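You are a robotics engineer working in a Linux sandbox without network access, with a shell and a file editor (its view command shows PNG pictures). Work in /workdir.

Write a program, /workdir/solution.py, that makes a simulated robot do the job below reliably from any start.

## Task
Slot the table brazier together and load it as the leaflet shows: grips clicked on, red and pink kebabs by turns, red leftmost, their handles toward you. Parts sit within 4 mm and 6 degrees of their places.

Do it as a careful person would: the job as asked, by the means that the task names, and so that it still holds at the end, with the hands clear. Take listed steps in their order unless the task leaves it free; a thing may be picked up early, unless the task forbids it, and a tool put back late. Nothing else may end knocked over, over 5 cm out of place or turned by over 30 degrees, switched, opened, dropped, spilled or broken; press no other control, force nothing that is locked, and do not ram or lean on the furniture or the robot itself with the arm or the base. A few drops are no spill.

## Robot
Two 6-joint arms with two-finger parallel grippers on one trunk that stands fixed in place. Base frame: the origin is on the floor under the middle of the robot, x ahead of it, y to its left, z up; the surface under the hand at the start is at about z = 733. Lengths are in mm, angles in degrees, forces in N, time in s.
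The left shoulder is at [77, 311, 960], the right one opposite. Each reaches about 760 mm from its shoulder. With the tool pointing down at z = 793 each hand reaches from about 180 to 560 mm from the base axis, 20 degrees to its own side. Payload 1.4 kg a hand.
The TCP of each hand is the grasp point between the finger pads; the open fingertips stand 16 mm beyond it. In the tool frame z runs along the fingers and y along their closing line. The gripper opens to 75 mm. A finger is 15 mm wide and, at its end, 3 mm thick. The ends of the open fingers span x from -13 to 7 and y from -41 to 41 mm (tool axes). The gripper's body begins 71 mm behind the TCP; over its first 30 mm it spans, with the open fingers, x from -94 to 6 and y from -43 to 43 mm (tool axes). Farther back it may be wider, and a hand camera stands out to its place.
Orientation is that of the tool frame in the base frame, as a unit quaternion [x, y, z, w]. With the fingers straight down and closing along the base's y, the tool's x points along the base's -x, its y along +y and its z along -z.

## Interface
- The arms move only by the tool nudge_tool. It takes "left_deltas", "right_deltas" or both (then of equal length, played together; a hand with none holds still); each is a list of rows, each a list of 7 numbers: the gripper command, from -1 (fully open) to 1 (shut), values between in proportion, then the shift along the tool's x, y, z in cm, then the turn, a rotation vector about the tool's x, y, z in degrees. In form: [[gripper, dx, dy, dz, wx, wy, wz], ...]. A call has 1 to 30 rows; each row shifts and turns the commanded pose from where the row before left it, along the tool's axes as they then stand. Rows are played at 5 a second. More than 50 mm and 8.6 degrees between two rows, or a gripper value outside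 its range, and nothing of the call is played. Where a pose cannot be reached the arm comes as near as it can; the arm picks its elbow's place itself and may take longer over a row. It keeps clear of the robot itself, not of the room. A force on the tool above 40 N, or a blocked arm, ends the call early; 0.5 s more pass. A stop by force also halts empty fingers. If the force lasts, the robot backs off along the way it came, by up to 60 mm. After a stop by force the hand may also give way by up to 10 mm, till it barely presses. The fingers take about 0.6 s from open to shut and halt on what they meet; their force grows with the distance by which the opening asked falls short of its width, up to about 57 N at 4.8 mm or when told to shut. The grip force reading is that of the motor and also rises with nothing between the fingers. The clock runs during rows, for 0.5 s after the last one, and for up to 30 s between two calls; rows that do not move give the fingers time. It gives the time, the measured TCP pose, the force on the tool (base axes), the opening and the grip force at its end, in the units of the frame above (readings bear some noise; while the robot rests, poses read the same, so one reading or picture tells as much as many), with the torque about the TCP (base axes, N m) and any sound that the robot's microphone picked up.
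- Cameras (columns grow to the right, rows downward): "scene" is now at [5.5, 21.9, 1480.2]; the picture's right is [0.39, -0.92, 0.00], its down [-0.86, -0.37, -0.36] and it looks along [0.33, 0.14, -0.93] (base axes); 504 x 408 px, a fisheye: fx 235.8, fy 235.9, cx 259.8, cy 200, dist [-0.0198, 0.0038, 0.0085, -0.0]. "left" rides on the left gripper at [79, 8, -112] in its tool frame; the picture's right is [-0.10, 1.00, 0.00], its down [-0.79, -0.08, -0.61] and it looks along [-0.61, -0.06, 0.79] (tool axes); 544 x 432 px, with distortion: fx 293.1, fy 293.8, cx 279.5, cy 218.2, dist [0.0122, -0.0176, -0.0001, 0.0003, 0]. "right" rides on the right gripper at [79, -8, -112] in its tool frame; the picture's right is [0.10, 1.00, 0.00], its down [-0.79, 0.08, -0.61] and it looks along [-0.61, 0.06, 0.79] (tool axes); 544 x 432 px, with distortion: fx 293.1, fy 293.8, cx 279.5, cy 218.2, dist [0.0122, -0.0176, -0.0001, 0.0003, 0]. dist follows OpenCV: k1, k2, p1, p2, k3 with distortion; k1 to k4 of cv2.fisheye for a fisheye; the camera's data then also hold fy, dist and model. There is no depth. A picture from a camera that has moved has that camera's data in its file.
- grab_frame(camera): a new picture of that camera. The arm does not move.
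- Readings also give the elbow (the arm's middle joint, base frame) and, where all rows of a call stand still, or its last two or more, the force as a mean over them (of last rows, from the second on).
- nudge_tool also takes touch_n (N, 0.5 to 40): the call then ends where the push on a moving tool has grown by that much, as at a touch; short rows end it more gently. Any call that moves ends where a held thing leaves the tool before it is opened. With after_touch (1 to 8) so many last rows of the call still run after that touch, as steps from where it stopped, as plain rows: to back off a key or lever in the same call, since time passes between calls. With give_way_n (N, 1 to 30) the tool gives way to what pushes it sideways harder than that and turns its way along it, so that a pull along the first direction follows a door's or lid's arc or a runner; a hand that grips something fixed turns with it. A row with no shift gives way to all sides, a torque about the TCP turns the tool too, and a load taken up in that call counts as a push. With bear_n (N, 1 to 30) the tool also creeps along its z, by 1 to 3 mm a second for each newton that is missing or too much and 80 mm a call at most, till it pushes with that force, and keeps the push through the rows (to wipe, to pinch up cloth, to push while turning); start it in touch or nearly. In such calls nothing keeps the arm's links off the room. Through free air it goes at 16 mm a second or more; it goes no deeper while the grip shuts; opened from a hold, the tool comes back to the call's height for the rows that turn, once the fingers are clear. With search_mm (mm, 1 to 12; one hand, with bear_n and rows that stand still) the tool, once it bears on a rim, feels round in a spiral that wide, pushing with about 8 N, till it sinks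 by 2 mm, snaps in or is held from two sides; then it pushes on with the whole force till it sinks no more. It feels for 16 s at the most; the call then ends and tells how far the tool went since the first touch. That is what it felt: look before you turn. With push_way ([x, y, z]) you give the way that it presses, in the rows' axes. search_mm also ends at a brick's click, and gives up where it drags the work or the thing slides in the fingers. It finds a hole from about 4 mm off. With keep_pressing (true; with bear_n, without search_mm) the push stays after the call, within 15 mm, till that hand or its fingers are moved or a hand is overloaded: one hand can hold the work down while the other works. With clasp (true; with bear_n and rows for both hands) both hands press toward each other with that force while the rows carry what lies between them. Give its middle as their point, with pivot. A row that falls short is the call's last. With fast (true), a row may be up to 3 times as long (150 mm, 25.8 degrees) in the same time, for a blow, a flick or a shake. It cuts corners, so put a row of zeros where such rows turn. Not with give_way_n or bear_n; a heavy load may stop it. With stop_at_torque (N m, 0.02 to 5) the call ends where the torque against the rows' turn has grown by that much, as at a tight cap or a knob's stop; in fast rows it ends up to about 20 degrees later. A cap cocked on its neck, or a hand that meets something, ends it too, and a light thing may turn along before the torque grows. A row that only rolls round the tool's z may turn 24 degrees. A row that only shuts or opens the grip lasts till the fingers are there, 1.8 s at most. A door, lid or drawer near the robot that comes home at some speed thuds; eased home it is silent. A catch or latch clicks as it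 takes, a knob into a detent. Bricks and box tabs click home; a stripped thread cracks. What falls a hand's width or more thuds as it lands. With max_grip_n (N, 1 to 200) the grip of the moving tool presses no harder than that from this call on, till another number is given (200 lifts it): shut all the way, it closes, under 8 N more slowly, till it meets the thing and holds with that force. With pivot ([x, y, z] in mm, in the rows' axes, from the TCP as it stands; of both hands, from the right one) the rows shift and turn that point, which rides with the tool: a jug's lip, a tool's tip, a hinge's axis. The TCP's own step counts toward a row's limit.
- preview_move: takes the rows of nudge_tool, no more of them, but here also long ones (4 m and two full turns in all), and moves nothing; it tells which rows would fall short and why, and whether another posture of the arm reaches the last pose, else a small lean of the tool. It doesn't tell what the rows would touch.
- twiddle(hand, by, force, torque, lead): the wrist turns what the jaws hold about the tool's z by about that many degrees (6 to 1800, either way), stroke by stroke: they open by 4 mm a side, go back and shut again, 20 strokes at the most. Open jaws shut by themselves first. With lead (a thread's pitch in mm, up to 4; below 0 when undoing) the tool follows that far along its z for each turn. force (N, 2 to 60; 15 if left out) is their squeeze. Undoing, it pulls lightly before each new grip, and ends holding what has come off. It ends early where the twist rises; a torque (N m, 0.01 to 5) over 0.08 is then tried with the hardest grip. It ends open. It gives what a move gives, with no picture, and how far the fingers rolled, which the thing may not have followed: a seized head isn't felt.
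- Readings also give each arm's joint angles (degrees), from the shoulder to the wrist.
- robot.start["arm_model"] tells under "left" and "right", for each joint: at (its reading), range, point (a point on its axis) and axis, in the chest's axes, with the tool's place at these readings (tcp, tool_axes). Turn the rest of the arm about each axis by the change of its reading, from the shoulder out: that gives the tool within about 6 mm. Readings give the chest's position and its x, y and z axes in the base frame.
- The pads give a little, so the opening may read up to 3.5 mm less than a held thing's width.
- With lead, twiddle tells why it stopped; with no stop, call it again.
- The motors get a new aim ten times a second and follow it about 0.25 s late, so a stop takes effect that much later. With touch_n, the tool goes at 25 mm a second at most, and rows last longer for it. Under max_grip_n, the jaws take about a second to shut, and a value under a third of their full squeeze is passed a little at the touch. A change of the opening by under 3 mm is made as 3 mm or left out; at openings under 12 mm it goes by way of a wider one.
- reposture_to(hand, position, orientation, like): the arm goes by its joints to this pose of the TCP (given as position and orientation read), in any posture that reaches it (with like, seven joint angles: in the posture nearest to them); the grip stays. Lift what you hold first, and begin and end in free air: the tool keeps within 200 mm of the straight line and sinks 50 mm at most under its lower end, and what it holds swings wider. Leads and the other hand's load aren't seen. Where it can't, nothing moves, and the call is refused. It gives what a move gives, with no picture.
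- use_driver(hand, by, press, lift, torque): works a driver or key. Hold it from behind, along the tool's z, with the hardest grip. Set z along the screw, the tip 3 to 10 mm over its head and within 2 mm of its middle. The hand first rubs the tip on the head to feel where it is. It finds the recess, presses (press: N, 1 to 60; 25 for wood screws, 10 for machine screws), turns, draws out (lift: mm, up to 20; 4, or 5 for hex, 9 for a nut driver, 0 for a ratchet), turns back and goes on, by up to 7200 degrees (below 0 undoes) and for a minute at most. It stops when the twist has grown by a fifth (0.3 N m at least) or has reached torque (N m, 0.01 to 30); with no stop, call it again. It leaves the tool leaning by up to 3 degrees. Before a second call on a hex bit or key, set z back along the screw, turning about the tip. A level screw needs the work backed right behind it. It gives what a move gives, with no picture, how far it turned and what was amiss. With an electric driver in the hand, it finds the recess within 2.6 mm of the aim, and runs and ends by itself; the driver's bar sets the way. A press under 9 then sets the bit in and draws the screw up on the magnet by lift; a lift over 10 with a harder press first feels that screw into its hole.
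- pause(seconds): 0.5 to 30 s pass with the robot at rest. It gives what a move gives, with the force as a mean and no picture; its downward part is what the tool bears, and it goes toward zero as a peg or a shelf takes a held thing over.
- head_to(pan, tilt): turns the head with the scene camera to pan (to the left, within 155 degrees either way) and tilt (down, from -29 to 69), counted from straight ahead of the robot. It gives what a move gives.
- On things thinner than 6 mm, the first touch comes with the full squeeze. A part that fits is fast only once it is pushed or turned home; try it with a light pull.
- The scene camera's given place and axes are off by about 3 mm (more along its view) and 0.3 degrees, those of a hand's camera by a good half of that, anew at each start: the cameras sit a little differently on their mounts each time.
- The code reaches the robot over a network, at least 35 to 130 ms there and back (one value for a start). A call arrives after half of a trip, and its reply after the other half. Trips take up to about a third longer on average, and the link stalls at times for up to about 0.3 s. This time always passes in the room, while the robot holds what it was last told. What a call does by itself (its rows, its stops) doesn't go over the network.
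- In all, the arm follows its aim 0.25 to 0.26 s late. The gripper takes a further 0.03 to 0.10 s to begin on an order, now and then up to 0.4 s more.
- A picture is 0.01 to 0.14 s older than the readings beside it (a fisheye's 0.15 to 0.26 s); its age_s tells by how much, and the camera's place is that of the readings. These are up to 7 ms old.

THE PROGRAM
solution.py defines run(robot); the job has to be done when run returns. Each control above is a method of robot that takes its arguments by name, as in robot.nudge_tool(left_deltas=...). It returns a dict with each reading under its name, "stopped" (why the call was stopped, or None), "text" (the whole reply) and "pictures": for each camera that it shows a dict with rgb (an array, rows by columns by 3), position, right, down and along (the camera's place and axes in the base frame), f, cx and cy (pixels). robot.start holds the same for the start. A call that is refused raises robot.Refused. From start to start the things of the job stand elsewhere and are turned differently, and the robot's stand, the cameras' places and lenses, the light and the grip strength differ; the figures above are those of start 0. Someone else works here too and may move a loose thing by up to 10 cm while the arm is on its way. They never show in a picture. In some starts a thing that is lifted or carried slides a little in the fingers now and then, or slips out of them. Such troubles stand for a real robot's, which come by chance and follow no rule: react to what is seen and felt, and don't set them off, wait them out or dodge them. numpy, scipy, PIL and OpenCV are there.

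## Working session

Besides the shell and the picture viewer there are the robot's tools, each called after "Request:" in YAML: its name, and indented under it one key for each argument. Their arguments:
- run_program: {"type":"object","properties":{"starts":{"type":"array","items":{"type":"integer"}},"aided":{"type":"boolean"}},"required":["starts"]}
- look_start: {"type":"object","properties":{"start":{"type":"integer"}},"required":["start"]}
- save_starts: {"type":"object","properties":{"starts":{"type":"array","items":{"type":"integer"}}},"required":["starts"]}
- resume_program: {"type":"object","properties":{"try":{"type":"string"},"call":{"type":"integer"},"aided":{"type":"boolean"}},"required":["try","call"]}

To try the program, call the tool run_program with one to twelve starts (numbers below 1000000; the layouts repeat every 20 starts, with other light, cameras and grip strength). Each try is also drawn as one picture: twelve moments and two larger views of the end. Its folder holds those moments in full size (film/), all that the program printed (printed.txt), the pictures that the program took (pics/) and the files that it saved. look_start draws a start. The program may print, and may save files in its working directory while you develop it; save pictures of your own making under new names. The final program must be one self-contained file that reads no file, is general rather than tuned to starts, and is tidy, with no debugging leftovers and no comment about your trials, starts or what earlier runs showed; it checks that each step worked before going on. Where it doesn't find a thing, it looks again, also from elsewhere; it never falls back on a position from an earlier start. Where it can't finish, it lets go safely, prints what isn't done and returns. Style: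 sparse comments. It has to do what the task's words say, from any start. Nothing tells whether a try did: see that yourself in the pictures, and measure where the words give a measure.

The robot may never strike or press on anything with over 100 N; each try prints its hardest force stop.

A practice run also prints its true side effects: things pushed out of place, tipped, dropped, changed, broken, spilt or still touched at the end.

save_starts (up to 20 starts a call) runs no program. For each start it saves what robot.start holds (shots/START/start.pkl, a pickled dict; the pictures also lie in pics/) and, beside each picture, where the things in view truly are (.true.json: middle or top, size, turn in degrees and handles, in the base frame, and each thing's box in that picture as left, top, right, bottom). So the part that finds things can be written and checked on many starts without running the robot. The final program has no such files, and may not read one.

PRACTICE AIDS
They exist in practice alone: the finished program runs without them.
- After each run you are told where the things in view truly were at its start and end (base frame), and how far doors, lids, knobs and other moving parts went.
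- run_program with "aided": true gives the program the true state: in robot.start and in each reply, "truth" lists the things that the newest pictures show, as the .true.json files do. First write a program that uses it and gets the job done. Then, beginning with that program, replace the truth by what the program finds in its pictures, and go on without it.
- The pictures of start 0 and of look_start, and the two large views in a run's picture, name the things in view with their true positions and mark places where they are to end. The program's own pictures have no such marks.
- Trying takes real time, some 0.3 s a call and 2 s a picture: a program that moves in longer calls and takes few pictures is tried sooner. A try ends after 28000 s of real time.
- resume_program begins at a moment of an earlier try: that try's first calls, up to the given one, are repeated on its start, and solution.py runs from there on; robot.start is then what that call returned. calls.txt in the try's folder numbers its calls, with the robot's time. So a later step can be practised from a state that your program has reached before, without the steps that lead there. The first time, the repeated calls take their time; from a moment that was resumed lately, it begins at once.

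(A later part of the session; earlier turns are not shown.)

View /workdir/v/m0.png

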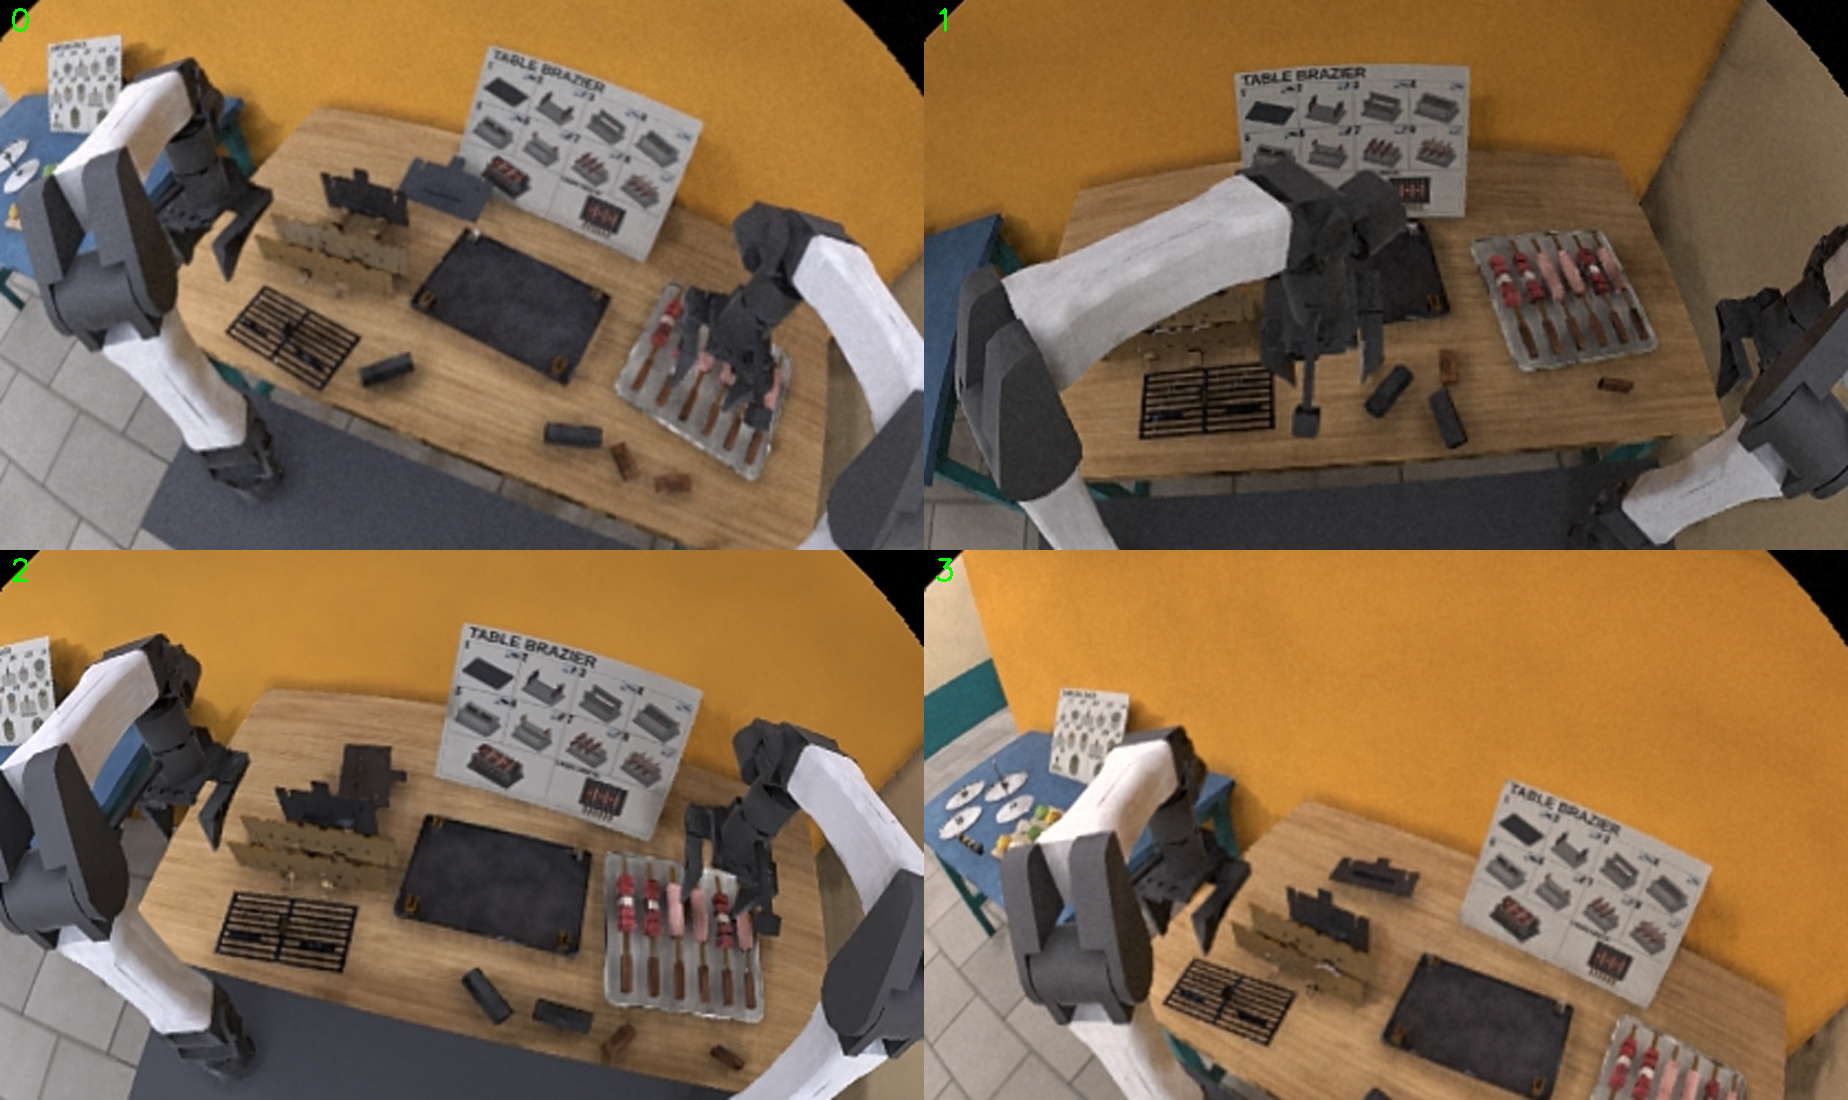

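```bash
cd /workdir; grep -E "^---|base|end plate|grate" truths.txt | sed 's/\[180.0, 32.0, 125.0\]//; s/\[300.0, 205.0, 29.0\]//; s/\[229.0, 118.0, 32.0\]//; s/\.0//g' | cut -c1-100; grep grip truths.txt | sed 's/\[60.0, 13.0, 26.0\]//;s/\.0//g; s/wooden carrying grip//' | paste - -
```

```text
--- 0 [258.8, 463.4, 995.6] [351.5, -180.2, 951.1] [23.1, 68.8] [0, -0.1, 960.1] [   5.5   21.9 1480
   brazier base [517, 102, 747]  -98 0 [733, 762] 
   brazier end plate [605, 430, 801]  -90 0 [739, 864] 
   brazier end plate [729, 313, 762]  85 64 [720, 804] 
   coal grate [313, 433, 749]  81 0 [733, 765] 
--- 1 [272.3, 26.5, 952.3] [203.1, -518.1, 987.2] [-4.6, 68.8] [-0, 0.1, 960.1] [   9.7   -4.5 1480.
   brazier base [561, -34, 747]  95 0 [733, 762] 
   brazier end plate [550, 280, 801]  -90 0 [739, 864] 
   brazier end plate [642, 371, 745]  -62 98 [721, 769] 
   coal grate [350, 221, 749]  -89 0 [733, 765] 
--- 2 [292.8, 409.1, 984.3] [376.5, -256.9, 951.4] [13.7, 68.8] [-0, -0.2, 960] [   8.4   13.2 1480.
   brazier base [454, 22, 747]  -91 0 [733, 762] 
   brazier end plate [500, 330, 801]  -90 0 [739, 864] 
   brazier end plate [630, 291, 750]  16 99 [714, 786] 
   coal grate [290, 341, 749]  95 0 [733, 765] 
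--- 3 [261.8, 456.7, 1013.8] [323.8, -528.5, 951.3] [30.4, 52.5] [-0.1, 0.1, 960] [  18.4   37.8 149
   brazier base [513, 92, 747]  -85 0 [733, 762] 
   brazier end plate [550, 430, 801]  -90 0 [739, 864] 
   brazier end plate [753, 436, 744]  102 99 [719, 770] 
   coal grate [336, 510, 749]  -81 0 [733, 765] 
--- 4 [291.9, 164.5, 1008] [357.8, -165.1, 951.2] [17.1, 68.8] [-0.1, -0.1, 960] [   7.4   16.4 1480
   brazier base [465, 123, 747]  -91 0 [733, 762] 
   brazier end plate [500, 430, 801]  -90 0 [739, 864] 
   brazier end plate [630, 481, 746]  -94 95 [725, 768] 
   coal grate [283, 442, 749]  91 0 [733, 765] 
--- 5 [270.6, 34.4, 950.9] [341.3, -261.3, 951.1] [10, 68.8] [-0.1, 0.1, 960] [   9.1    9.8 1480.2]
   brazier base [483, -2, 747]  -91 0 [733, 762] 
   brazier end plate [550, 330, 801]  -90 0 [739, 864] 
   brazier end plate [671, 305, 745]  -112 98 [721, 769] 
   coal grate [337, 457, 749]  88 0 [733, 765] 
--- 6 [306.9, 134.3, 993.7] [358.7, -165.6, 951.2] [4.6, 55.7] [0.3, -0.1, 960] [  25.2    5.8 1494.
   brazier base [488, 82, 747]  -91 0 [733, 762] 
   brazier end plate [500, 430, 801]  -90 0 [739, 864] 
   brazier end plate [601, 370, 750]  76 104 [718, 782] 
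   coal grate [287, 454, 749]  -91 0 [733, 765] 
--- 7 [327, 223, 952.1] [284.1, -429, 983.7] [1.1, 68.8] [0.1, -0, 960] [9.9000e+00 1000e+00 1.4802e
   brazier base [487, 194, 747]  -178 0 [733, 762] 
   brazier end plate [500, 480, 801]  -90 0 [739, 864] 
   brazier end plate [555, 480, 801]  -90 0 [739, 864] 
   coal grate [267, 498, 749]  -84 0 [733, 765] 
--- 8 [279.4, 432.4, 977.5] [356.2, -169.7, 951.1] [13.3, 49] [-0.1, 0, 960.1] [  29.8   17.9 1503.4
   brazier base [519, 0, 747]  -78 0 [733, 762] 
   brazier end plate [550, 330, 801]  -90 0 [739, 864] 
   brazier end plate [668, 365, 745]  -57 98 [721, 769] 
   coal grate [346, 384, 749]  -87 0 [733, 765] 
--- 9 [274.5, 441.2, 982.4] [347.2, -188.5, 952.2] [-13.5, 63.6] [0, -0.2, 959.9] [  14.7  -14.6 148
   brazier base [524, 94, 747]  172 0 [733, 762] 
   brazier end plate [550, 380, 801]  -90 0 [739, 864] 
   brazier end plate [701, 368, 744]  -15 99 [719, 770] 
   coal grate [313, 384, 749]  -87 0 [733, 765] 
--- 10 [255.3, 469, 990.7] [322.6, -91.2, 951.1] [21, 46.4] [0.1, -0, 960.1] [  28.8   28.8 1507.1]
   brazier base [439, 113, 747]  -93 0 [733, 762] 
   brazier end plate [500, 430, 801]  -90 0 [739, 864] 
   brazier end plate [652, 435, 795]  22 0 [733, 858] 
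   coal grate [259, 447, 749]  -89 0 [733, 765] 
--- 11 [315.1, 541.4, 952.6] [312.9, -113.5, 981] [17.5, 68.8] [-0, -0.1, 959.9] [   7.3   16.9 1480
   brazier base [528, 110, 747]  -85 0 [733, 762] 
   brazier end plate [550, 430, 801]  -90 0 [739, 864] 
   brazier end plate [721, 449, 744]  -101 99 [719, 770] 
   coal grate [322, 449, 749]  -92 0 [733, 765] 
--- 12 [273.1, 22.8, 952.2] [315, -238.8, 1016.2] [0, 53.8] [0.1, 0.1, 960.1] [2.7400e+01 1000e-01 1
   brazier base [473, -1, 747]  86 0 [733, 762] 
   brazier end plate [500, 330, 801]  -90 0 [739, 864] 
   brazier end plate [668, 298, 744]  88 99 [719, 770] 
   coal grate [284, 351, 749]  -91 0 [733, 765] 
--- 13 [321.2, 535.1, 951.3] [264.2, -453.2, 989.3] [9.2, 59.2] [0.1, -0.2, 959.9] [  20.7   10.7 14
   brazier base [493, 84, 747]  -91 0 [733, 762] 
   brazier end plate [484, 408, 801]  87 0 [739, 864] 
   brazier end plate [690, 450, 744]  -127 99 [719, 770] 
   coal grate [263, 472, 749]  -86 0 [733, 765] 
--- 14 [329.1, 521.3, 949.9] [302.1, -141.9, 971.7] [27.1, 46.1] [0, -0.1, 960] [  25.5   36.6 1507.
   brazier base [507, 110, 747]  -88 0 [733, 762] 
   brazier end plate [550, 430, 801]  -90 0 [739, 864] 
   brazier end plate [605, 430, 801]  -90 0 [739, 864] 
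   coal grate [337, 403, 749]  -88 0 [733, 765] 
--- 15 [341, 508.7, 952.7] [249, -470.7, 1011.2] [-2.7, 42.3] [-0.2, 0.1, 959.9] [  37.3   -3.9 1512
   brazier base [516, 77, 747]  -172 0 [733, 762] 
   brazier end plate [550, 380, 801]  -90 0 [739, 864] 
   brazier end plate [681, 407, 744]  -63 99 [719, 770] 
   coal grate [327, 332, 749]  90 0 [733, 765] 
--- 16 [310.6, 123.4, 1004.3] [307.7, -130.5, 952] [-14, 48.3] [0.2, -0.1, 960] [  30.2  -19.1 1504.
   brazier base [531, 50, 747]  -94 0 [733, 762] 
   brazier end plate [620, 495, 759]  -89 93 [717, 800] 
   brazier end plate [663, 389, 749]  91 102 [720, 777] 
   coal grate [322, 345, 749]  -86 0 [733, 765] 
--- 17 [320.1, 530.6, 952.1] [308, -128.9, 950.9] [-8.3, 68.8] [0.1, 0, 960] [   9.3   -8.  1480.2]
   brazier base [491, 90, 747]  -86 0 [733, 762] 
   brazier end plate [586, 415, 768]  89 89 [740, 796] 
   brazier end plate [666, 442, 744]  -91 99 [719, 770] 
   coal grate [283, 458, 749]  71 0 [733, 765] 
--- 18 [359.3, 482.4, 949.2] [234.3, -490.1, 1025.4] [-6.1, 48.7] [-0.1, 0.2, 959.9] [  31.8   -8.3 
   brazier base [562, 18, 747]  -91 0 [733, 762] 
   brazier end plate [600, 330, 801]  -90 0 [739, 864] 
   brazier end plate [717, 358, 753]  -88 83 [730, 776] 
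   coal grate [369, 251, 749]  -95 0 [733, 765] 
--- 19 [283.6, 428.8, 951.1] [318, -234.1, 1001.3] [-2.2, 63.6] [0.2, -0, 960] [  16.3   -2.3 1485.4
   brazier base [527, 58, 747]  -93 0 [733, 762] 
   brazier end plate [550, 380, 801]  -90 0 [739, 864] 
   brazier end plate [688, 409, 744]  -76 99 [719, 770] 
   coal grate [319, 430, 749]  -88 0 [733, 765] 
    [310, -246, 739]  115 90 [733, 746] 	    [314, -158, 739]  44 90 [733, 746] 
    [323, -462, 746]  -102 0 [733, 759] 	    [376, -173, 739]  -2 90 [733, 746] 
    [236, -213, 739]  -39 90 [733, 746] 	    [243, -406, 746]  -109 0 [733, 759] 
    [293, -122, 739]  -77 90 [733, 746] 	    [299, -209, 739]  103 90 [733, 746] 
    [216, -277, 739]  103 90 [733, 746] 	    [223, -168, 739]  86 90 [733, 746] 
    [276, -195, 739]  -100 90 [733, 746] 	    [298, -383, 739]  -98 90 [733, 746] 
    [217, -283, 739]  -33 90 [733, 746] 	    [291, -44, 739]  -136 90 [733, 746] 
    [235, -214, 739]  100 90 [733, 746] 	    [275, 77, 739]  93 90 [733, 746] 
    [278, -228, 739]  148 90 [733, 746] 	    [304, -88, 739]  -142 90 [733, 746] 
    [293, -184, 739]  33 90 [733, 746] 	    [311, -321, 739]  110 90 [733, 746] 
    [249, -221, 739]  25 90 [733, 746] 	    [269, -36, 739]  -177 90 [733, 746] 
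    [323, -174, 746]  -101 0 [733, 759] 	    [340, -25, 739]  -153 90 [733, 746] 
    [230, -224, 739]  -77 90 [733, 746] 	    [239, -435, 739]  37 90 [733, 746] 
    [231, -12, 739]  81 90 [733, 746] 	    [278, -148, 746]  -64 0 [733, 759] 
    [281, -275, 746]  -63 0 [733, 759] 	    [304, -167, 739]  66 90 [733, 746] 
    [264, -321, 746]  -91 0 [733, 759] 	    [285, -68, 739]  -127 90 [733, 746] 
    [280, -121, 746]  -99 0 [733, 759] 	    [291, -287, 746]  -64 0 [733, 759] 
    [240, -21, 739]  140 90 [733, 746] 	    [241, -164, 739]  149 90 [733, 746] 
    [319, -190, 739]  95 90 [733, 746] 	    [328, -313, 746]  -76 0 [733, 759] 
    [273, -313, 746]  -94 0 [733, 759] 	    [308, -206, 739]  64 90 [733, 746] 
```

View /workdir/v/m1.png

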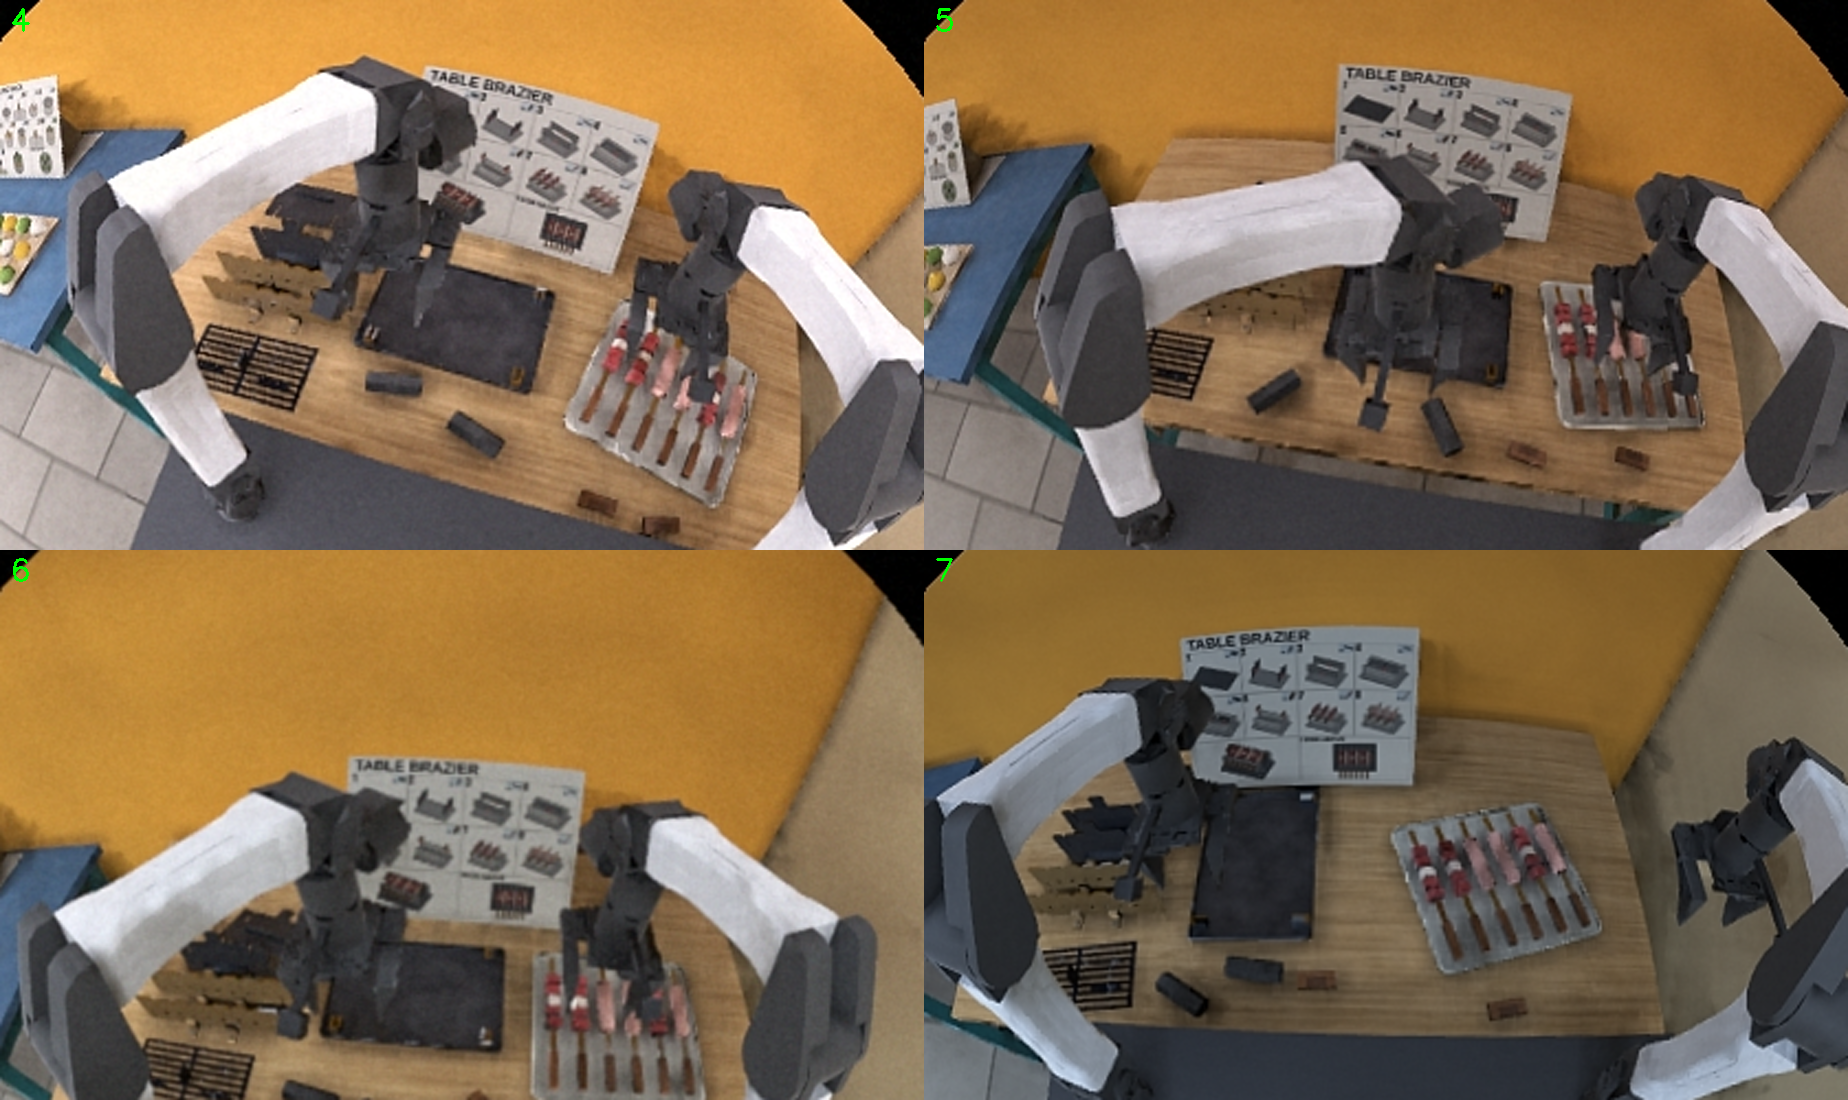

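```bash
cd /workdir; cat > solution.py <<'EOF'
import os, time, sys
import numpy as np
def run(robot):
    print(os.getcwd(), sys.version, __file__ if '__file__' in globals() else None, os.path.exists('/workdir/truths.txt'))
    print([a for a in dir(robot) if not a.startswith('_')])
    print(robot.start.keys())
    def show(r):
        print({k:(v if k not in('pictures','truth') else list(v) if k=='pictures' else len(v)) for k,v in r.items() if k!='text'})
    t=time.time()
    r=robot.nudge_tool(right_deltas=[[-1,0,0,-2,0,0,0]]*2); show(r); print(r['text']); print(time.time()-t)
    for i in range(3):
        r=robot.nudge_tool(right_deltas=[[-1,0,0,0,0,0,0]]*2); print(r['right_position'],r['right_orientation'],r['right_wrist_force'],time.time()-t)
    for i in range(8):
        r=robot.nudge_tool(right_deltas=[[-1,0,0,0.1,0,0,0]]); print(r['right_position'],r['right_orientation'],r['right_wrist_force'],time.time()-t)
    for i in range(8):
        r=robot.nudge_tool(right_deltas=[[-1,0,0.1,0,0,0,0]]); print(r['right_position'],r['right_orientation'],r['right_wrist_force'],time.time()-t)
    for i in range(8):
        r=robot.nudge_tool(right_deltas=[[-1,0.1,0,0,0,0,0]]); print(r['right_position'],r['right_orientation'],r['right_wrist_force'],time.time()-t)
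    r=robot.grab_frame(camera='right'); show(r); print(time.time()-t)
    r=robot.preview_move(right_deltas=[[-1,-40,0,0,0,0,0]]); show(r); print(r['text'])
    r=robot.preview_move(right_deltas=[[-1,-4,0,0,0,0,0]]); show(r); print(r['text'])
    r=robot.head_to(pan=0,tilt=50); show(r); print(time.time()-t)
    print(r.get('truth'))
EOF
```

```text
(no output)
```

Request:
run_program:
  starts: [14]
  aided: true

```text
start 14: the program ran to its end; ended at 26 s after 32 calls; force stops 0; side effects: none; picture: runs/003_start14/film.png
truly, at the start (base frame, mm): brazier base middle [507.0, 110.0, 747.0], turned -88.0 degrees; brazier end plate middle [550.0, 430.0, 801.0], turned -90.0 degrees; notched side plate middle [440.0, 430.0, 776.0], turned -90.0 degrees; brazier end plate middle [605.0, 430.0, 801.0], turned -90.0 degrees; notched side plate middle [495.0, 430.0, 776.0], turned -90.0 degrees; coal grate middle [337.0, 403.0, 749.0], turned -88.0 degrees; charcoal briquette middle [317.0, 172.0, 749.0], turned 111.0 degrees; charcoal briquette middle [330.0, -14.0, 749.0], turned 30.0 degrees; lamb cube kebab middle [495.0, -148.0, 751.0], turned -92.0 degrees; minced kebab middle [492.0, -242.0, 751.0], turned -92.0 degrees; lamb cube kebab middle [493.0, -195.0, 751.0], turned -92.0 degrees; minced kebab middle [488.0, -383.0, 751.0], turned -92.0 degrees; lamb cube kebab middle [489.0, -336.0, 751.0], turned -92.0 degrees; minced kebab middle [491.0, -289.0, 751.0], turned -92.0 degrees; wooden carrying grip middle [304.0, -167.0, 739.0], turned 66.0 degrees; wooden carrying grip middle [281.0, -275.0, 746.0], turned -63.0 degrees
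truly, at the end (base frame, mm): brazier base middle [507.0, 110.0, 747.0], turned -88.0 degrees; brazier end plate middle [550.0, 430.0, 801.0], turned -90.0 degrees; notched side plate middle [440.0, 430.0, 776.0], turned -90.0 degrees; brazier end plate middle [605.0, 430.0, 801.0], turned -90.0 degrees; notched side plate middle [495.0, 430.0, 776.0], turned -90.0 degrees; coal grate middle [337.0, 403.0, 749.0], turned -88.0 degrees; charcoal briquette middle [317.0, 172.0, 749.0], turned 111.0 degrees; charcoal briquette middle [330.0, -14.0, 749.0], turned 30.0 degrees; lamb cube kebab middle [495.0, -148.0, 751.0], turned -92.0 degrees; minced kebab middle [492.0, -242.0, 751.0], turned -92.0 degrees; lamb cube kebab middle [493.0, -195.0, 751.0], turned -92.0 degrees; minced kebab middle [488.0, -383.0, 751.0], turned -92.0 degrees; lamb cube kebab middle [489.0, -336.0, 751.0], turned -92.0 degrees; minced kebab middle [491.0, -289.0, 751.0], turned -92.0 degrees; wooden carrying grip middle [304.0, -167.0, 739.0], turned 66.0 degrees; wooden carrying grip middle [281.0, -275.0, 746.0], turned -63.0 degrees
], 'chest axes': [[1.0, 0.0, 0.0], [0.0, 1.0, 0.0], [0.0, 0.0, 1.0]], 'head pan, tilt': [0.1, 50.1], 'truth': 16, 'pictures': []}
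14.409154176712036
[{'name': 'brazier base', 'centre': [507.0, 110.0, 747.0], 'size': [300.0, 205.0, 29.0], 'yaw': -88.0, 'tilt': 0, 'foot_top_z': [733.0, 762.0]}, {'name': 'brazier end plate', 'centre': [550.0, 430.0, 801.0], 'size': [180.0, 32.0, 125.0], 'yaw': -90.0, 'tilt': 0, 'foot_top_z': [739.0, 864.0]}, {'name': 'notched side plate', 'centre': [440.0, 430.0, 776.0], 'size': [280.0, 3.0, 75.0], 'yaw': -90.0, 'tilt': 0, 'foot_top_z': [739.0, 814.0]}, {'name': 'brazier end plate', 'centre': [605.0, 430.0, 801.0], 'size': [180.0, 32.0, 125.0], 'yaw': -90.0, 'tilt': 0, 'foot_top_z': [739.0, 864.0]}, {'name': 'notched side plate', 'centre': [495.0, 430.0, 776.0], 'size': [280.0, 3.0, 75.0], 'yaw': -90.0, 'tilt': 0, 'foot_top_z': [739.0, 814.0]}, {'name': 'coal grate', 'centre': [337.0, 403.0, 749.0], 'size': [229.0, 118.0, 32.0], 'yaw': -88.0, 'tilt': 0, 'foot_top_z': [733.0, 765.0]}, {'name': 'charcoal briquette', 'centre': [317.0, 172.0, 749.0], 'size': [86.0, 36.0, 31.0], 'yaw': 111.0, 'tilt': 0, 'foot_top_z': [733.0, 764.0]}, {'name': 'charcoal briquette', 'centre': [330.0, -14.0, 749.0], 'size': [86.0, 36.0, 31.0], 'yaw': 30.0, 'tilt': 0, 'foot_top_z': [733.0, 764.0]}, {'name': 'lamb cube kebab', 'centre': [495.0, -148.0, 751.0], 'size': [28.0, 250.0, 28.0], 'yaw': -92.0, 'tilt': 0, 'foot_top_z': [737.0, 765.0]}, {'name': 'minced kebab', 'centre': [492.0, -242.0, 751.0], 'size': [28.0, 250.0, 28.0], 'yaw': -92.0, 'tilt': 0, 'foot_top_z': [737.0, 765.0]}, {'name': 'lamb cube kebab', 'centre': [493.0, -195.0, 751.0], 'size': [28.0, 250.0, 28.0], 'yaw': -92.0, 'tilt': 0, 'foot_top_z': [737.0, 765.0]}, {'name': 'minced kebab', 'centre': [488.0, -383.0, 751.0], 'size': [28.0, 250.0, 28.0], 'yaw': -92.0, 'tilt': 0, 'foot_top_z': [737.0, 765.0]}, {'name': 'lamb cube kebab',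 'centre': [489.0, -336.0, 751.0], 'size': [28.0, 250.0, 28.0], 'yaw': -92.0, 'tilt': 0, 'foot_top_z': [737.0, 765.0]}, {'name': 'minced kebab', 'centre': [491.0, -289.0, 751.0], 'size': [28.0, 250.0, 28.0], 'yaw': -92.0, 'tilt': 0, 'foot_top_z': [737.0, 765.0]}, {'name': 'wooden carrying grip', 'centre': [304.0, -167.0, 739.0], 'size': [60.0, 13.0, 26.0], 'yaw': 66.0, 'tilt': 90, 'foot_top_z': [733.0, 746.0]}, {'name': 'wooden carrying grip', 'centre': [281.0, -275.0, 746.0], 'size': [60.0, 13.0, 26.0], 'yaw': -63.0, 'tilt': 0, 'foot_top_z': [733.0, 759.0]}]
```

```bash
cd /workdir; ls -R runs/003_start14 | head -60; cut -c1-900 runs/003_start14/printed.txt | head -90; head -5 runs/003_start14/calls.txt
```

```text
runs/003_start14:
calls.txt
film
film.png
pics
printed.txt
solution.py

runs/003_start14/film:
00_0s.png
01_0s.png
02_6s.png
03_6s.png
04_11s.png
05_11s.png
06_17s.png
07_17s.png
08_23s.png
09_23s.png
10_26s.png
11_26s.png

runs/003_start14/pics:
000_left.json
000_left.png
000_right.json
000_right.png
000_scene.json
000_scene.png
033_right.json
033_right.png
/workdir/runs/003_start14 3.13.15 (main, Aug  5 2026, 12:25:43) [GCC 15.3.0] solution.py True
['Refused', 'start']
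dict_keys(['stopped', 'text', 'clock', 'left_position', 'left_orientation', 'left_wrist_force', 'left_torque', 'left_grip_width', 'left_gripper_force', 'left_joint angles', 'left_elbow', 'right_position', 'right_orientation', 'right_wrist_force', 'right_torque', 'right_grip_width', 'right_gripper_force', 'right_joint angles', 'right_elbow', 'chest position', 'chest axes', 'head pan, tilt', 'truth', 'pictures', 'arm_model'])
{'stopped': None, 'clock': 1.0, 'left_position': [329.1, 521.4, 949.9], 'left_orientation': [-0.002, 1.0, 0.005, 0.0], 'left_wrist_force': [0.0, 0.6, 0.4], 'left_torque': [0.01, 0.01, 0.0], 'left_grip_width': 75.1, 'left_gripper_force': 0.2, 'left_joint angles': [-35.1, 24.7, 0.0, 81.3, 73.7, 90.5, -34.9], 'left_elbow': [167.0, 375.1, 1200.1], 'right_position': [302.3, -142.1, 1010.4], 'right_orientation': [-0.003, 1.0, 0.005, 0.002], 'right_wrist_force': [-3.7, -2.3, -2.6], 'right_torque': [0.0, -0.02, 0.0], 'right_grip_width': 75.1, 'right_gripper_force': 0.0, 'right_joint angles': [28.8, 12.1, 0.0, 84.3, 83.2, 89.7, 28.4], 'right_elbow': [126.1, -263.9, 1218.1], "right joints allow a turn about the tool's z of": [90.0, -150.0], 'chest position': [0.0, -0.1, 960.0], 'chest axes': [[1.0, 0.0, 0.0], [0.0, 1.0, 0.0], [0.0, 0.0, 1.0]], 'head pan, tilt': [27.1, 46.1], 'truth': 16, 'pictures
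clock: 1.0
left_position: [329.1, 521.4, 949.9]
left_orientation: [-0.002, 1.0, 0.005, 0.0]
left_wrist_force: [0.0, 0.6, 0.4]
left_torque: [0.01, 0.01, 0.0]
left_grip_width: 75.1
left_gripper_force: 0.2
left_joint angles: [-35.1, 24.7, 0.0, 81.3, 73.7, 90.5, -34.9]
left_elbow: [167.0, 375.1, 1200.1]
right_position: [302.3, -142.1, 1010.4]
right_orientation: [-0.003, 1.0, 0.005, 0.002]
right_wrist_force: [-3.7, -2.3, -2.6]
right_torque: [0.0, -0.02, 0.0]
right_grip_width: 75.1
right_gripper_force: 0.0
right_joint angles: [28.8, 12.1, 0.0, 84.3, 83.2, 89.7, 28.4]
right_elbow: [126.1, -263.9, 1218.1]
right joints allow a turn about the tool's z of: [90.0, -150.0]
chest position: [0.0, -0.1, 960.0]
chest axes: [[1.0, 0.0, 0.0], [0.0, 1.0, 0.0], [0.0, 0.0, 1.0]]
head pan, tilt: [27.1, 46.1]
0.5453612804412842
[302.4, -142.1, 1010.4] [-0.003, 1.0, 0.005, 0.003] [-3.1, -1.5, -1.8] 1.0436761379241943
[302.6, -142.0, 1010.6] [-0.003, 1.0, 0.004, 0.002] [-3.5, -2.6, -2.3] 1.5499951839447021
[302.7, -142.0, 1010.6] [-0.003, 1.0, 0.004, 0.002] [-3.2, -0.8, -1.7] 2.0492923259735107
[302.7, -141.9, 1010.6] [-0.003, 1.0, 0.004, 0.002] [-2.8, -1.1, -0.6] 2.4648280143737793
[302.8, -141.9, 1010.4] [-0.003, 1.0, 0.004, 0.002] [-1.0, -0.8, 0.6] 2.8770217895507812
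[302.5, -142.0, 1009.2] [-0.003, 1.0, 0.003, 0.002] [0.4, -0.8, 1.6] 3.524176836013794
[301.8, -142.3, 1007.5] [-0.003, 1.0, 0.003, 0.0] [1.8, 0.8, 2.3] 3.931901693344116
[301.7, -142.3, 1007.4] [-0.003, 1.0, 0.003, 0.0] [1.8, 0.2, 2.0] 4.341762542724609
[302.0, -142.3, 1005.0] [-0.003, 1.0, 0.003, 0.0] [0.4, 0.3, 1.5] 4.762834548950195
[301.5, -142.4, 1003.8] [-0.003, 1.0, 0.003, -0.001] [3.8, 2.6, 2.2] 5.173964262008667
[301.7, -142.3, 1003.6] [-0.003, 1.0, 0.003, -0.001] [0.5, 0.3, -0.3] 5.594488620758057
[301.4, -141.8, 1003.7] [-0.003, 1.0, 0.003, -0.001] [-1.0, -1.0, -0.3] 6.007762432098389
[301.7, -140.7, 1003.9] [-0.004, 1.0, 0.003, 0.0] [-4.7, -2.9, -2.5] 6.669287204742432
[301.5, -140.3, 1004.0] [-0.005, 1.0, 0.003, 0.0] [-2.0, -2.4, -1.9] 7.114060640335083
[300.8, -139.1, 1003.9] [-0.005, 1.0, 0.003, 0.0] [-3.1, -2.5, -1.8] 7.58566427230835
[301.5, -138.1, 1003.9] [-0.005, 1.0, 0.004, 0.001] [-3.3, -2.2, -2.1] 8.030315637588501
[301.7, -137.6, 1004.2] [-0.005, 1.0, 0.004, 0.001] [-3.8, -2.4, -2.6] 8.472398042678833
[302.5, -136.2, 1004.3] [-0.005, 1.0, 0.004, 0.002] [-3.3, -3.8, -1.7] 8.905097484588623
[302.8, -135.1, 1004.2] [-0.005, 1.0, 0.004, 0.001] [-4.2, -4.0, -2.2] 9.333367824554443
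[302.0, -134.8, 1004.0] [-0.005, 1.0, 0.004, 0.001] [3.1, 0.6, 1.7] 9.974450588226318
[300.9, -134.7, 1003.4] [-0.005, 1.0, 0.003, 0.0] [3.9, 1.5, 1.4] 10.380447387695312
[299.5, -134.8, 1003.7] [-0.005, 1.0, 0.003, 0.0] [5.7, 2.6, 1.6] 10.79061508178711
[298.8, -134.3, 1003.5] [-0.005, 1.0, 0.003, -0.001] [3.5, 1.6, 0.4] 11.206904172897339
[296.9, -134.6, 1003.5] [-0.004, 1.0, 0.003, -0.001] [5.0, 1.8, 2.2] 11.61831784248352
[295.8, -134.4, 1004.1] [-0.004, 1.0, 0.003, 0.0] [4.9, 2.4, 2.5] 12.058759450912476
[294.0, -134.7, 1003.5] [-0.004, 1.0, 0.003, -0.001] [3.3, 1.4, 2.5] 12.503006935119629
[294.0, -134.7, 1003.5] [-0.004, 1.0, 0.003, -0.001] [3.9, 1.7, 1.7] 13.148131608963013
{'stopped': None, 'taken': '', 'truth': 16, 'pictures': ['right']}
13.530503511428833
{'stopped': None, 'right hand would fall short': 'row 1 (row 1: joint 4 at its end (1 is at the shoulder); short by 320.0 mm and 0.0 degrees; no clear posture reaches the last pose from here)', 'truth': 16, 'pictures': []}
right hand would fall short: row 1 (row 1: joint 4 at its end (1 is at the shoulder); short by 320.0 mm and 0.0 degrees; no clear posture reaches the last pose from here)
{'stopped': None, 'every row is in reach': '', 'truth': 16, 'pictures': []}
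every row is in reach
{'stopped': None, 'clock': 25.5, 'left_position': [329.1, 521.3, 949.8], 'left_orientation': [-0.002, 1.0, 0.005, 0.0], 'left_wrist_force': [-1.0, 0.2, -0.9], 'left_torque': [0.01, 0.02, -0.01], 'left_grip_width': 75.1, 'left_gripper_force': 0.1, 'left_joint angles': [-35.1, 24.7, 0.0, 81.3, 73.7, 90.5, -34.9], 'left_elbow': [167.0, 375.1, 1200.1], 'right_position': [293.9, -134.7, 1003.5], 'right_orientation': [-0.004, 1.0, 0.003, -0.001], 'right_wrist_force': [2.9, 1.9, 2.5], 'right_torque': [-0.03, 0.06, 0.02], 'right_grip_width': 75.1, 'right_gripper_force': 0.1, 'right_joint angles': [30.6, 11.5, 0.0, 86.6, 81.9, 89.7, 30.1], 'right_elbow': [122.1, -263.0, 1219.0], 'chest position': [0.0, -0.1, 960.0], 'chest axes': [[1.0, 0.0, 0.0], [0.0, 1.0, 0.0], [0.0, 0.0, 1.0]], 'head pan, tilt': [0.1, 50.1], 'truth': 16, 'pictures': []}
14.409154176712036
[{'name': 'brazier base', 'centre': [507.0, 110.0, 747.0], 'size': [300.0, 205.0, 29.0], 'yaw': -88.0, 'tilt': 0, 'foot_top_z': [733.0, 762.0]}, {'name': 'brazier end plate', 'centre': [550.0, 430.0, 801.0], 'size': [180.0, 32.0, 125.0], 'yaw': -90.0, 'tilt': 0, 'foot_top_z': [739.0, 864.0]}, {'name': 'notched side plate', 'centre': [440.0, 430.0, 776.0], 'size': [280.0, 3.0, 75.0], 'yaw': -90.0, 'tilt': 0, 'foot_top_z': [739.0, 814.0]}, {'name': 'brazier end plate', 'centre': [605.0, 430.0, 801.0], 'size': [180.0, 32.0, 125.0], 'yaw': -90.0, 'tilt': 0, 'foot_top_z': [739.0, 864.0]}, {'name': 'notched side plate', 'centre': [495.0, 430.0, 776.0], 'size': [280.0, 3.0, 75.0], 'yaw': -90.0, 'tilt': 0, 'foot_top_z': [739.0, 814.0]}, {'name': 'coal grate', 'centre': [337.0, 403.0, 749.0], 'size': [229.0, 118.0, 32.0], 'yaw': -88.0, 'tilt': 0, 'foot_top_z': [733.0, 765.0]}, {'name': 'charcoal 
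1 1.0 s nudge_tool
2 2.0 s nudge_tool
3 3.0 s nudge_tool
4 4.0 s nudge_tool
5 4.8 s nudge_tool
```

View /workdir/runs/003_start14/film.png

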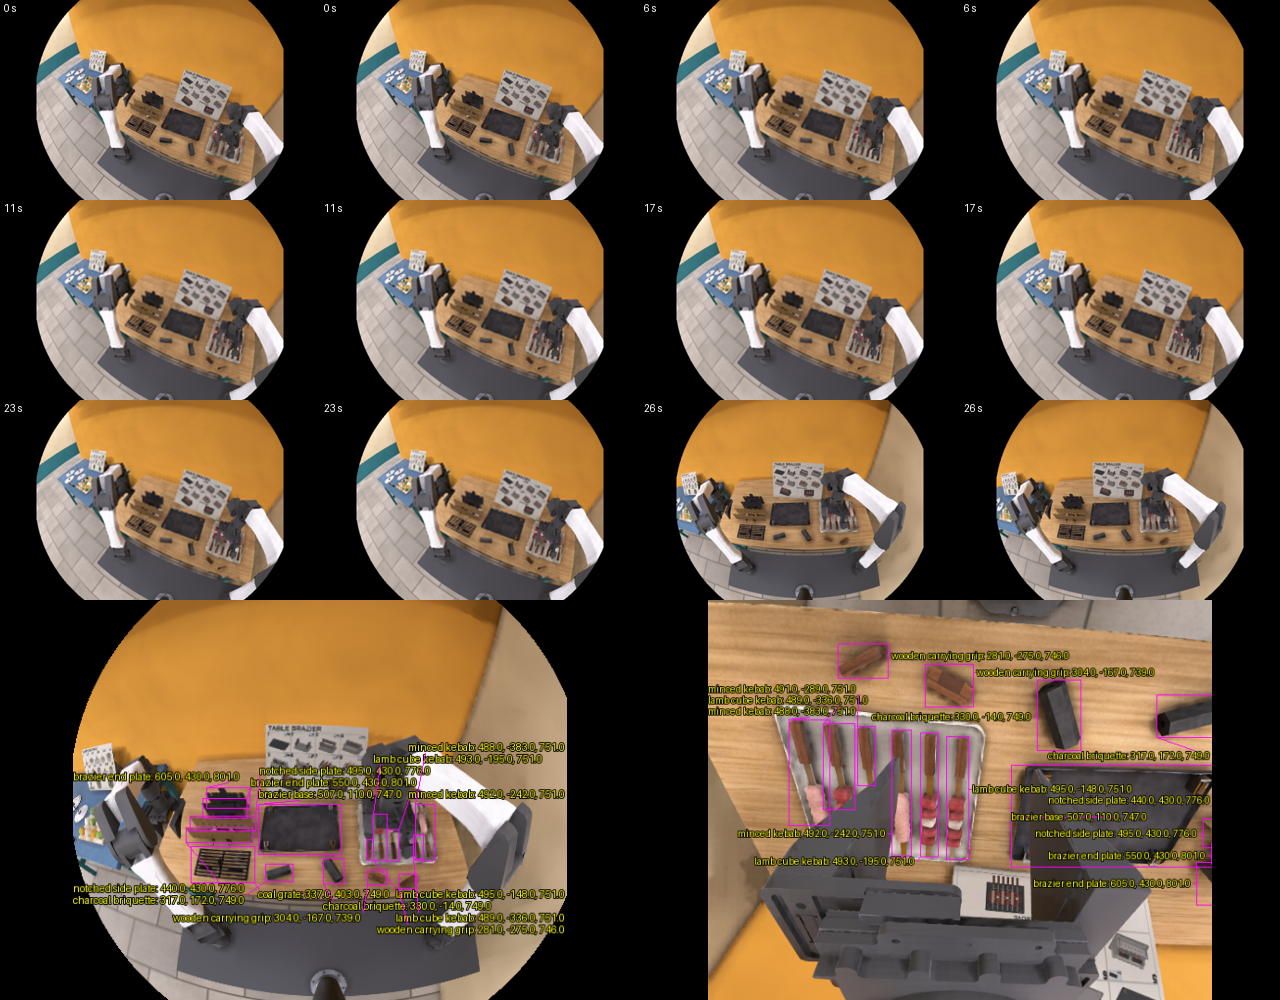

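```bash
cd /workdir; mkdir -p dev; cat > dev/lib0.py <<'EOF'
import numpy as np, pickle, cv2
from scipy.spatial.transform import Rotation as Rot
def T(R=None,p=(0,0,0)):
    M=np.eye(4)
    if R is not None: M[:3,:3]=R
    M[:3,3]=p
    return M
def inv(M):
    return T(M[:3,:3].T,-M[:3,:3].T@M[:3,3])
def rv(v): return Rot.from_rotvec(np.asarray(v,float)).as_matrix()
def Rx(a): return rv([np.radians(a),0,0])
def Ry(a): return rv([0,np.radians(a),0])
def Rz(a): return rv([0,0,np.radians(a)])
def logR(R): return Rot.from_matrix(R).as_rotvec()
DOWN=np.diag([-1.,1,-1])
CAMP={'left':np.array([79.,8,-112]),'right':np.array([79.,-8,-112])}
class Kin:
    def __init__(s,m,chest):
        idx=[0,1,3,4,5,6]
        s.q0=np.radians(np.array(m['at'])[idx]); s.lim=np.radians(np.array(m['range'])[idx])
        s.pt=np.array(m['point'])[idx]+chest; s.ax=np.array(m['axis'])[idx]
        s.ax/=np.linalg.norm(s.ax,axis=1)[:,None]
        U,_,V=np.linalg.svd(np.array(m['tool_axes']).T)
        s.M=T(U@V,np.array(m['tcp'])+chest)
    def fk(s,q,jac=False):
        A=np.eye(4); ax=[];pt=[]
        for i in range(6):
            ax.append(A[:3,:3]@s.ax[i]); pt.append(A[:3,:3]@s.pt[i]+A[:3,3])
            R=cv2.Rodrigues(s.ax[i]*(q[i]-s.q0[i]))[0]
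            A=A@T(R,s.pt[i]-R@s.pt[i])
        A=A@s.M
        if not jac: return A
        ax=np.array(ax);pt=np.array(pt)
        return A,np.vstack([np.cross(ax,A[:3,3]-pt).T,ax.T])
    def ik(s,G,q,margin=0.02):
        q=np.array(q,float)
        W=np.array([1,1,1,200,200,200.])
        for it in range(60):
            A,J=s.fk(q,True)
            e=np.r_[G[:3,3]-A[:3,3],logR(G[:3,:3]@A[:3,:3].T)]*W
            if np.linalg.norm(e)<0.05: break
            Jw=J*W[:,None]
            d=np.linalg.solve(Jw.T@Jw+25*np.eye(6),Jw.T@e)
            d*=min(1,0.4/np.abs(d).max())
            q=np.clip(q+d,s.lim[:,0]+margin,s.lim[:,1]-margin)
        return q,np.linalg.norm(e)
class Bot:
    def __init__(s,robot):
        s.r=robot; s.last=robot.start
        s.cmd={h:s.pose(h) for h in('left','right')}
        s.g={'left':-1,'right':-1}
        am=robot.start.get('arm_model') or pickle.load(open('/workdir/shots/0/start.pkl','rb'))['arm_model']
        s.kin={h:Kin(am[h],np.array([0,0,960.])) for h in s.cmd}
        s.n=0
    def pose(s,h):
        return T(Rot.from_quat(s.last[h+'_orientation']).as_matrix(),s.last[h+'_position'])
    def q(s,h): return np.radians(np.array(s.last[h+'_joint angles'])[[0,1,3,4,5,6]])
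    def rows(s,h,A,B,step=30,ang=7):
        D=inv(A)@B; w=logR(D[:3,:3])
        n=max(1,int(np.ceil(max(np.linalg.norm(D[:3,3])/step,np.degrees(np.linalg.norm(w))/ang))))
        out=[];P=A
        for i in range(1,n+1):
            Q=A@T(rv(w*i/n),D[:3,3]*i/n); d=inv(P)@Q; P=Q
            out.append([float(s.g[h]),*map(float,d[:3,3]/10),*map(float,np.degrees(logR(d[:3,:3])))])
        return out
    def move(s,h,G,step=30,ang=7,**kw):
        rows=s.rows(h,s.cmd[h],G,step,ang)
        while rows:
            s.last=s.r.nudge_tool(**{h+'_deltas':rows[:30]},**kw); rows=rows[30:]
            if s.last['stopped']:
                print('STOP',h,s.last['stopped']); s.cmd[h]=s.pose(h); return False
        s.cmd[h]=G.copy()
        e=inv(G)@s.pose(h)
        if np.linalg.norm(e[:3,3])>15 or np.linalg.norm(logR(e[:3,:3]))>0.06:
            print('SHORT',h,e[:3,3].round(1),np.degrees(logR(e[:3,:3])).round(1),s.last[h+'_joint angles']); s.cmd[h]=s.pose(h)
        return True
    def grip(s,h,g,**kw):
        s.g[h]=g
        s.last=s.r.nudge_tool(**{h+'_deltas':[[float(g),0,0,0,0,0,0]]*3},**kw)
    def shot(s,cam,name=None):
        s.last=s.r.pause(seconds=0.5)
        r=s.r.grab_frame(camera=cam); p=r['pictures'][cam]
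        name=name or f'{s.n:03d}'; s.n+=1
        pickle.dump(dict(pic=p,last={k:v for k,v in s.last.items() if k!='pictures'},cam=cam,truth=r.get('truth')),open(f's_{name}.pkl','wb'))
        return p
def cam_at(h,campos,R):
    return T(R,np.array(campos,float)-R@CAMP[h])
EOF
cat > /tmp/t.py <<'EOF'
import sys; sys.path.insert(0,'/workdir/dev')
from lib0 import *
d=pickle.load(open('/workdir/shots/0/start.pkl','rb'))
k=Kin(d['arm_model']['left'],np.array([0,0,960.]))
for s in [1,5,13]:
    e=pickle.load(open(f'/workdir/shots/{s}/start.pkl','rb'))
    q=np.radians(np.array(e['left_joint angles'])[[0,1,3,4,5,6]])
    print(k.fk(q)[:3,3],e['left_position'])
print(k.fk(np.radians([0,0,90,0,90,0])).round(2))
A,J=k.fk(np.radians([0,0,90,0,90,0]),True); print(J.round(2))
for z in [760,800,850,900,950,1000,1050]:
    row=[]
    for x in range(150,800,25):
        q,e=k.ik(T(DOWN,[x,300,z]),k.q0); row.append('#' if e<1 else '.')
    print(z,''.join(row))
for pitch in [-20,15,30,45,60,90]:
  print('pitch',pitch)
  for z in [760,850,950,1050]:
    row=[]
    for x in range(150,900,25):
        q,e=k.ik(T(Ry(-pitch)@DOWN,[x,300,z]),k.q0); row.append('#' if e<1 else '.')
    print(z,''.join(row))
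EOF
python3 /tmp/t.py
cat > solution.py <<'EOF'
import sys; sys.path.insert(0,'/workdir/dev')
from lib0 import *
def run(robot):
    b=Bot(robot)
    h='left'
    b.move('right',T(DOWN,[280,-400,1000]))
    b.move(h,T(DOWN,[330,450,1000]))
    b.move(h,T(DOWN,[380,200,1000]))
    R=Ry(-45)@DOWN
    b.move(h,cam_at(h,[420,110,1060],R)); b.shot(h)
    for y in (200,110,20):
        for z in (1030,940):
            b.move(h,cam_at(h,[520,y,z],R)); b.shot(h)
EOF
```

```text
[272.46685682  26.43143393 952.56208796] [272.3, 26.5, 952.3]
[270.50191049  34.19093531 951.17502148] [270.6, 34.4, 950.9]
[321.23927323 535.03665343 951.60206859] [321.2, 535.1, 951.3]
[[ 0.0000e+00 -0.0000e+00  1.0000e+00  5.6532e+02]
 [ 0.0000e+00  1.0000e+00  0.0000e+00  3.0000e+02]
 [-1.0000e+00  0.0000e+00  0.0000e+00  1.2400e+03]
 [ 0.0000e+00  0.0000e+00  0.0000e+00  1.0000e+00]]
[[-0.0000e+00  2.8000e+02  1.6040e+01 -4.4040e+01  5.0000e-02 -0.0000e+00]
 [-5.0532e+02  2.0000e-02  0.0000e+00 -0.0000e+00  1.6629e+02 -4.4020e+01]
 [-0.0000e+00 -4.8535e+02 -4.8530e+02 -2.4033e+02  0.0000e+00 -1.0000e-02]
 [ 0.0000e+00 -0.0000e+00 -0.0000e+00 -0.0000e+00 -0.0000e+00 -1.0000e+00]
 [ 0.0000e+00  1.0000e+00  1.0000e+00  1.0000e+00 -0.0000e+00  0.0000e+00]
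 [-1.0000e+00  0.0000e+00 -0.0000e+00  0.0000e+00  1.0000e+00 -0.0000e+00]]
760 #################.........
800 ################..........
850 ################..........
900 ###############...........
950 #############.............
1000 .##########...............
1050 ..........................
pitch -20
760 #############.................
850 ############..................
950 #######.......................
1050 ..............................
pitch 15
760 ..#################...........
850 ##################............
950 #################.............
1050 ..###########.................
pitch 30
760 ....##################........
850 #####################.........
950 ####################..........
1050 #################.............
pitch 45
760 .......#################......
850 ..######################......
950 ######################........
1050 ####################..........
pitch 60
760 ..........################....
850 ........##################....
950 ...######################.....
1050 #######################.......
pitch 90
760 ....................#######...
850 ..................##########..
950 ...........#################..
1050 ......#####################...
```

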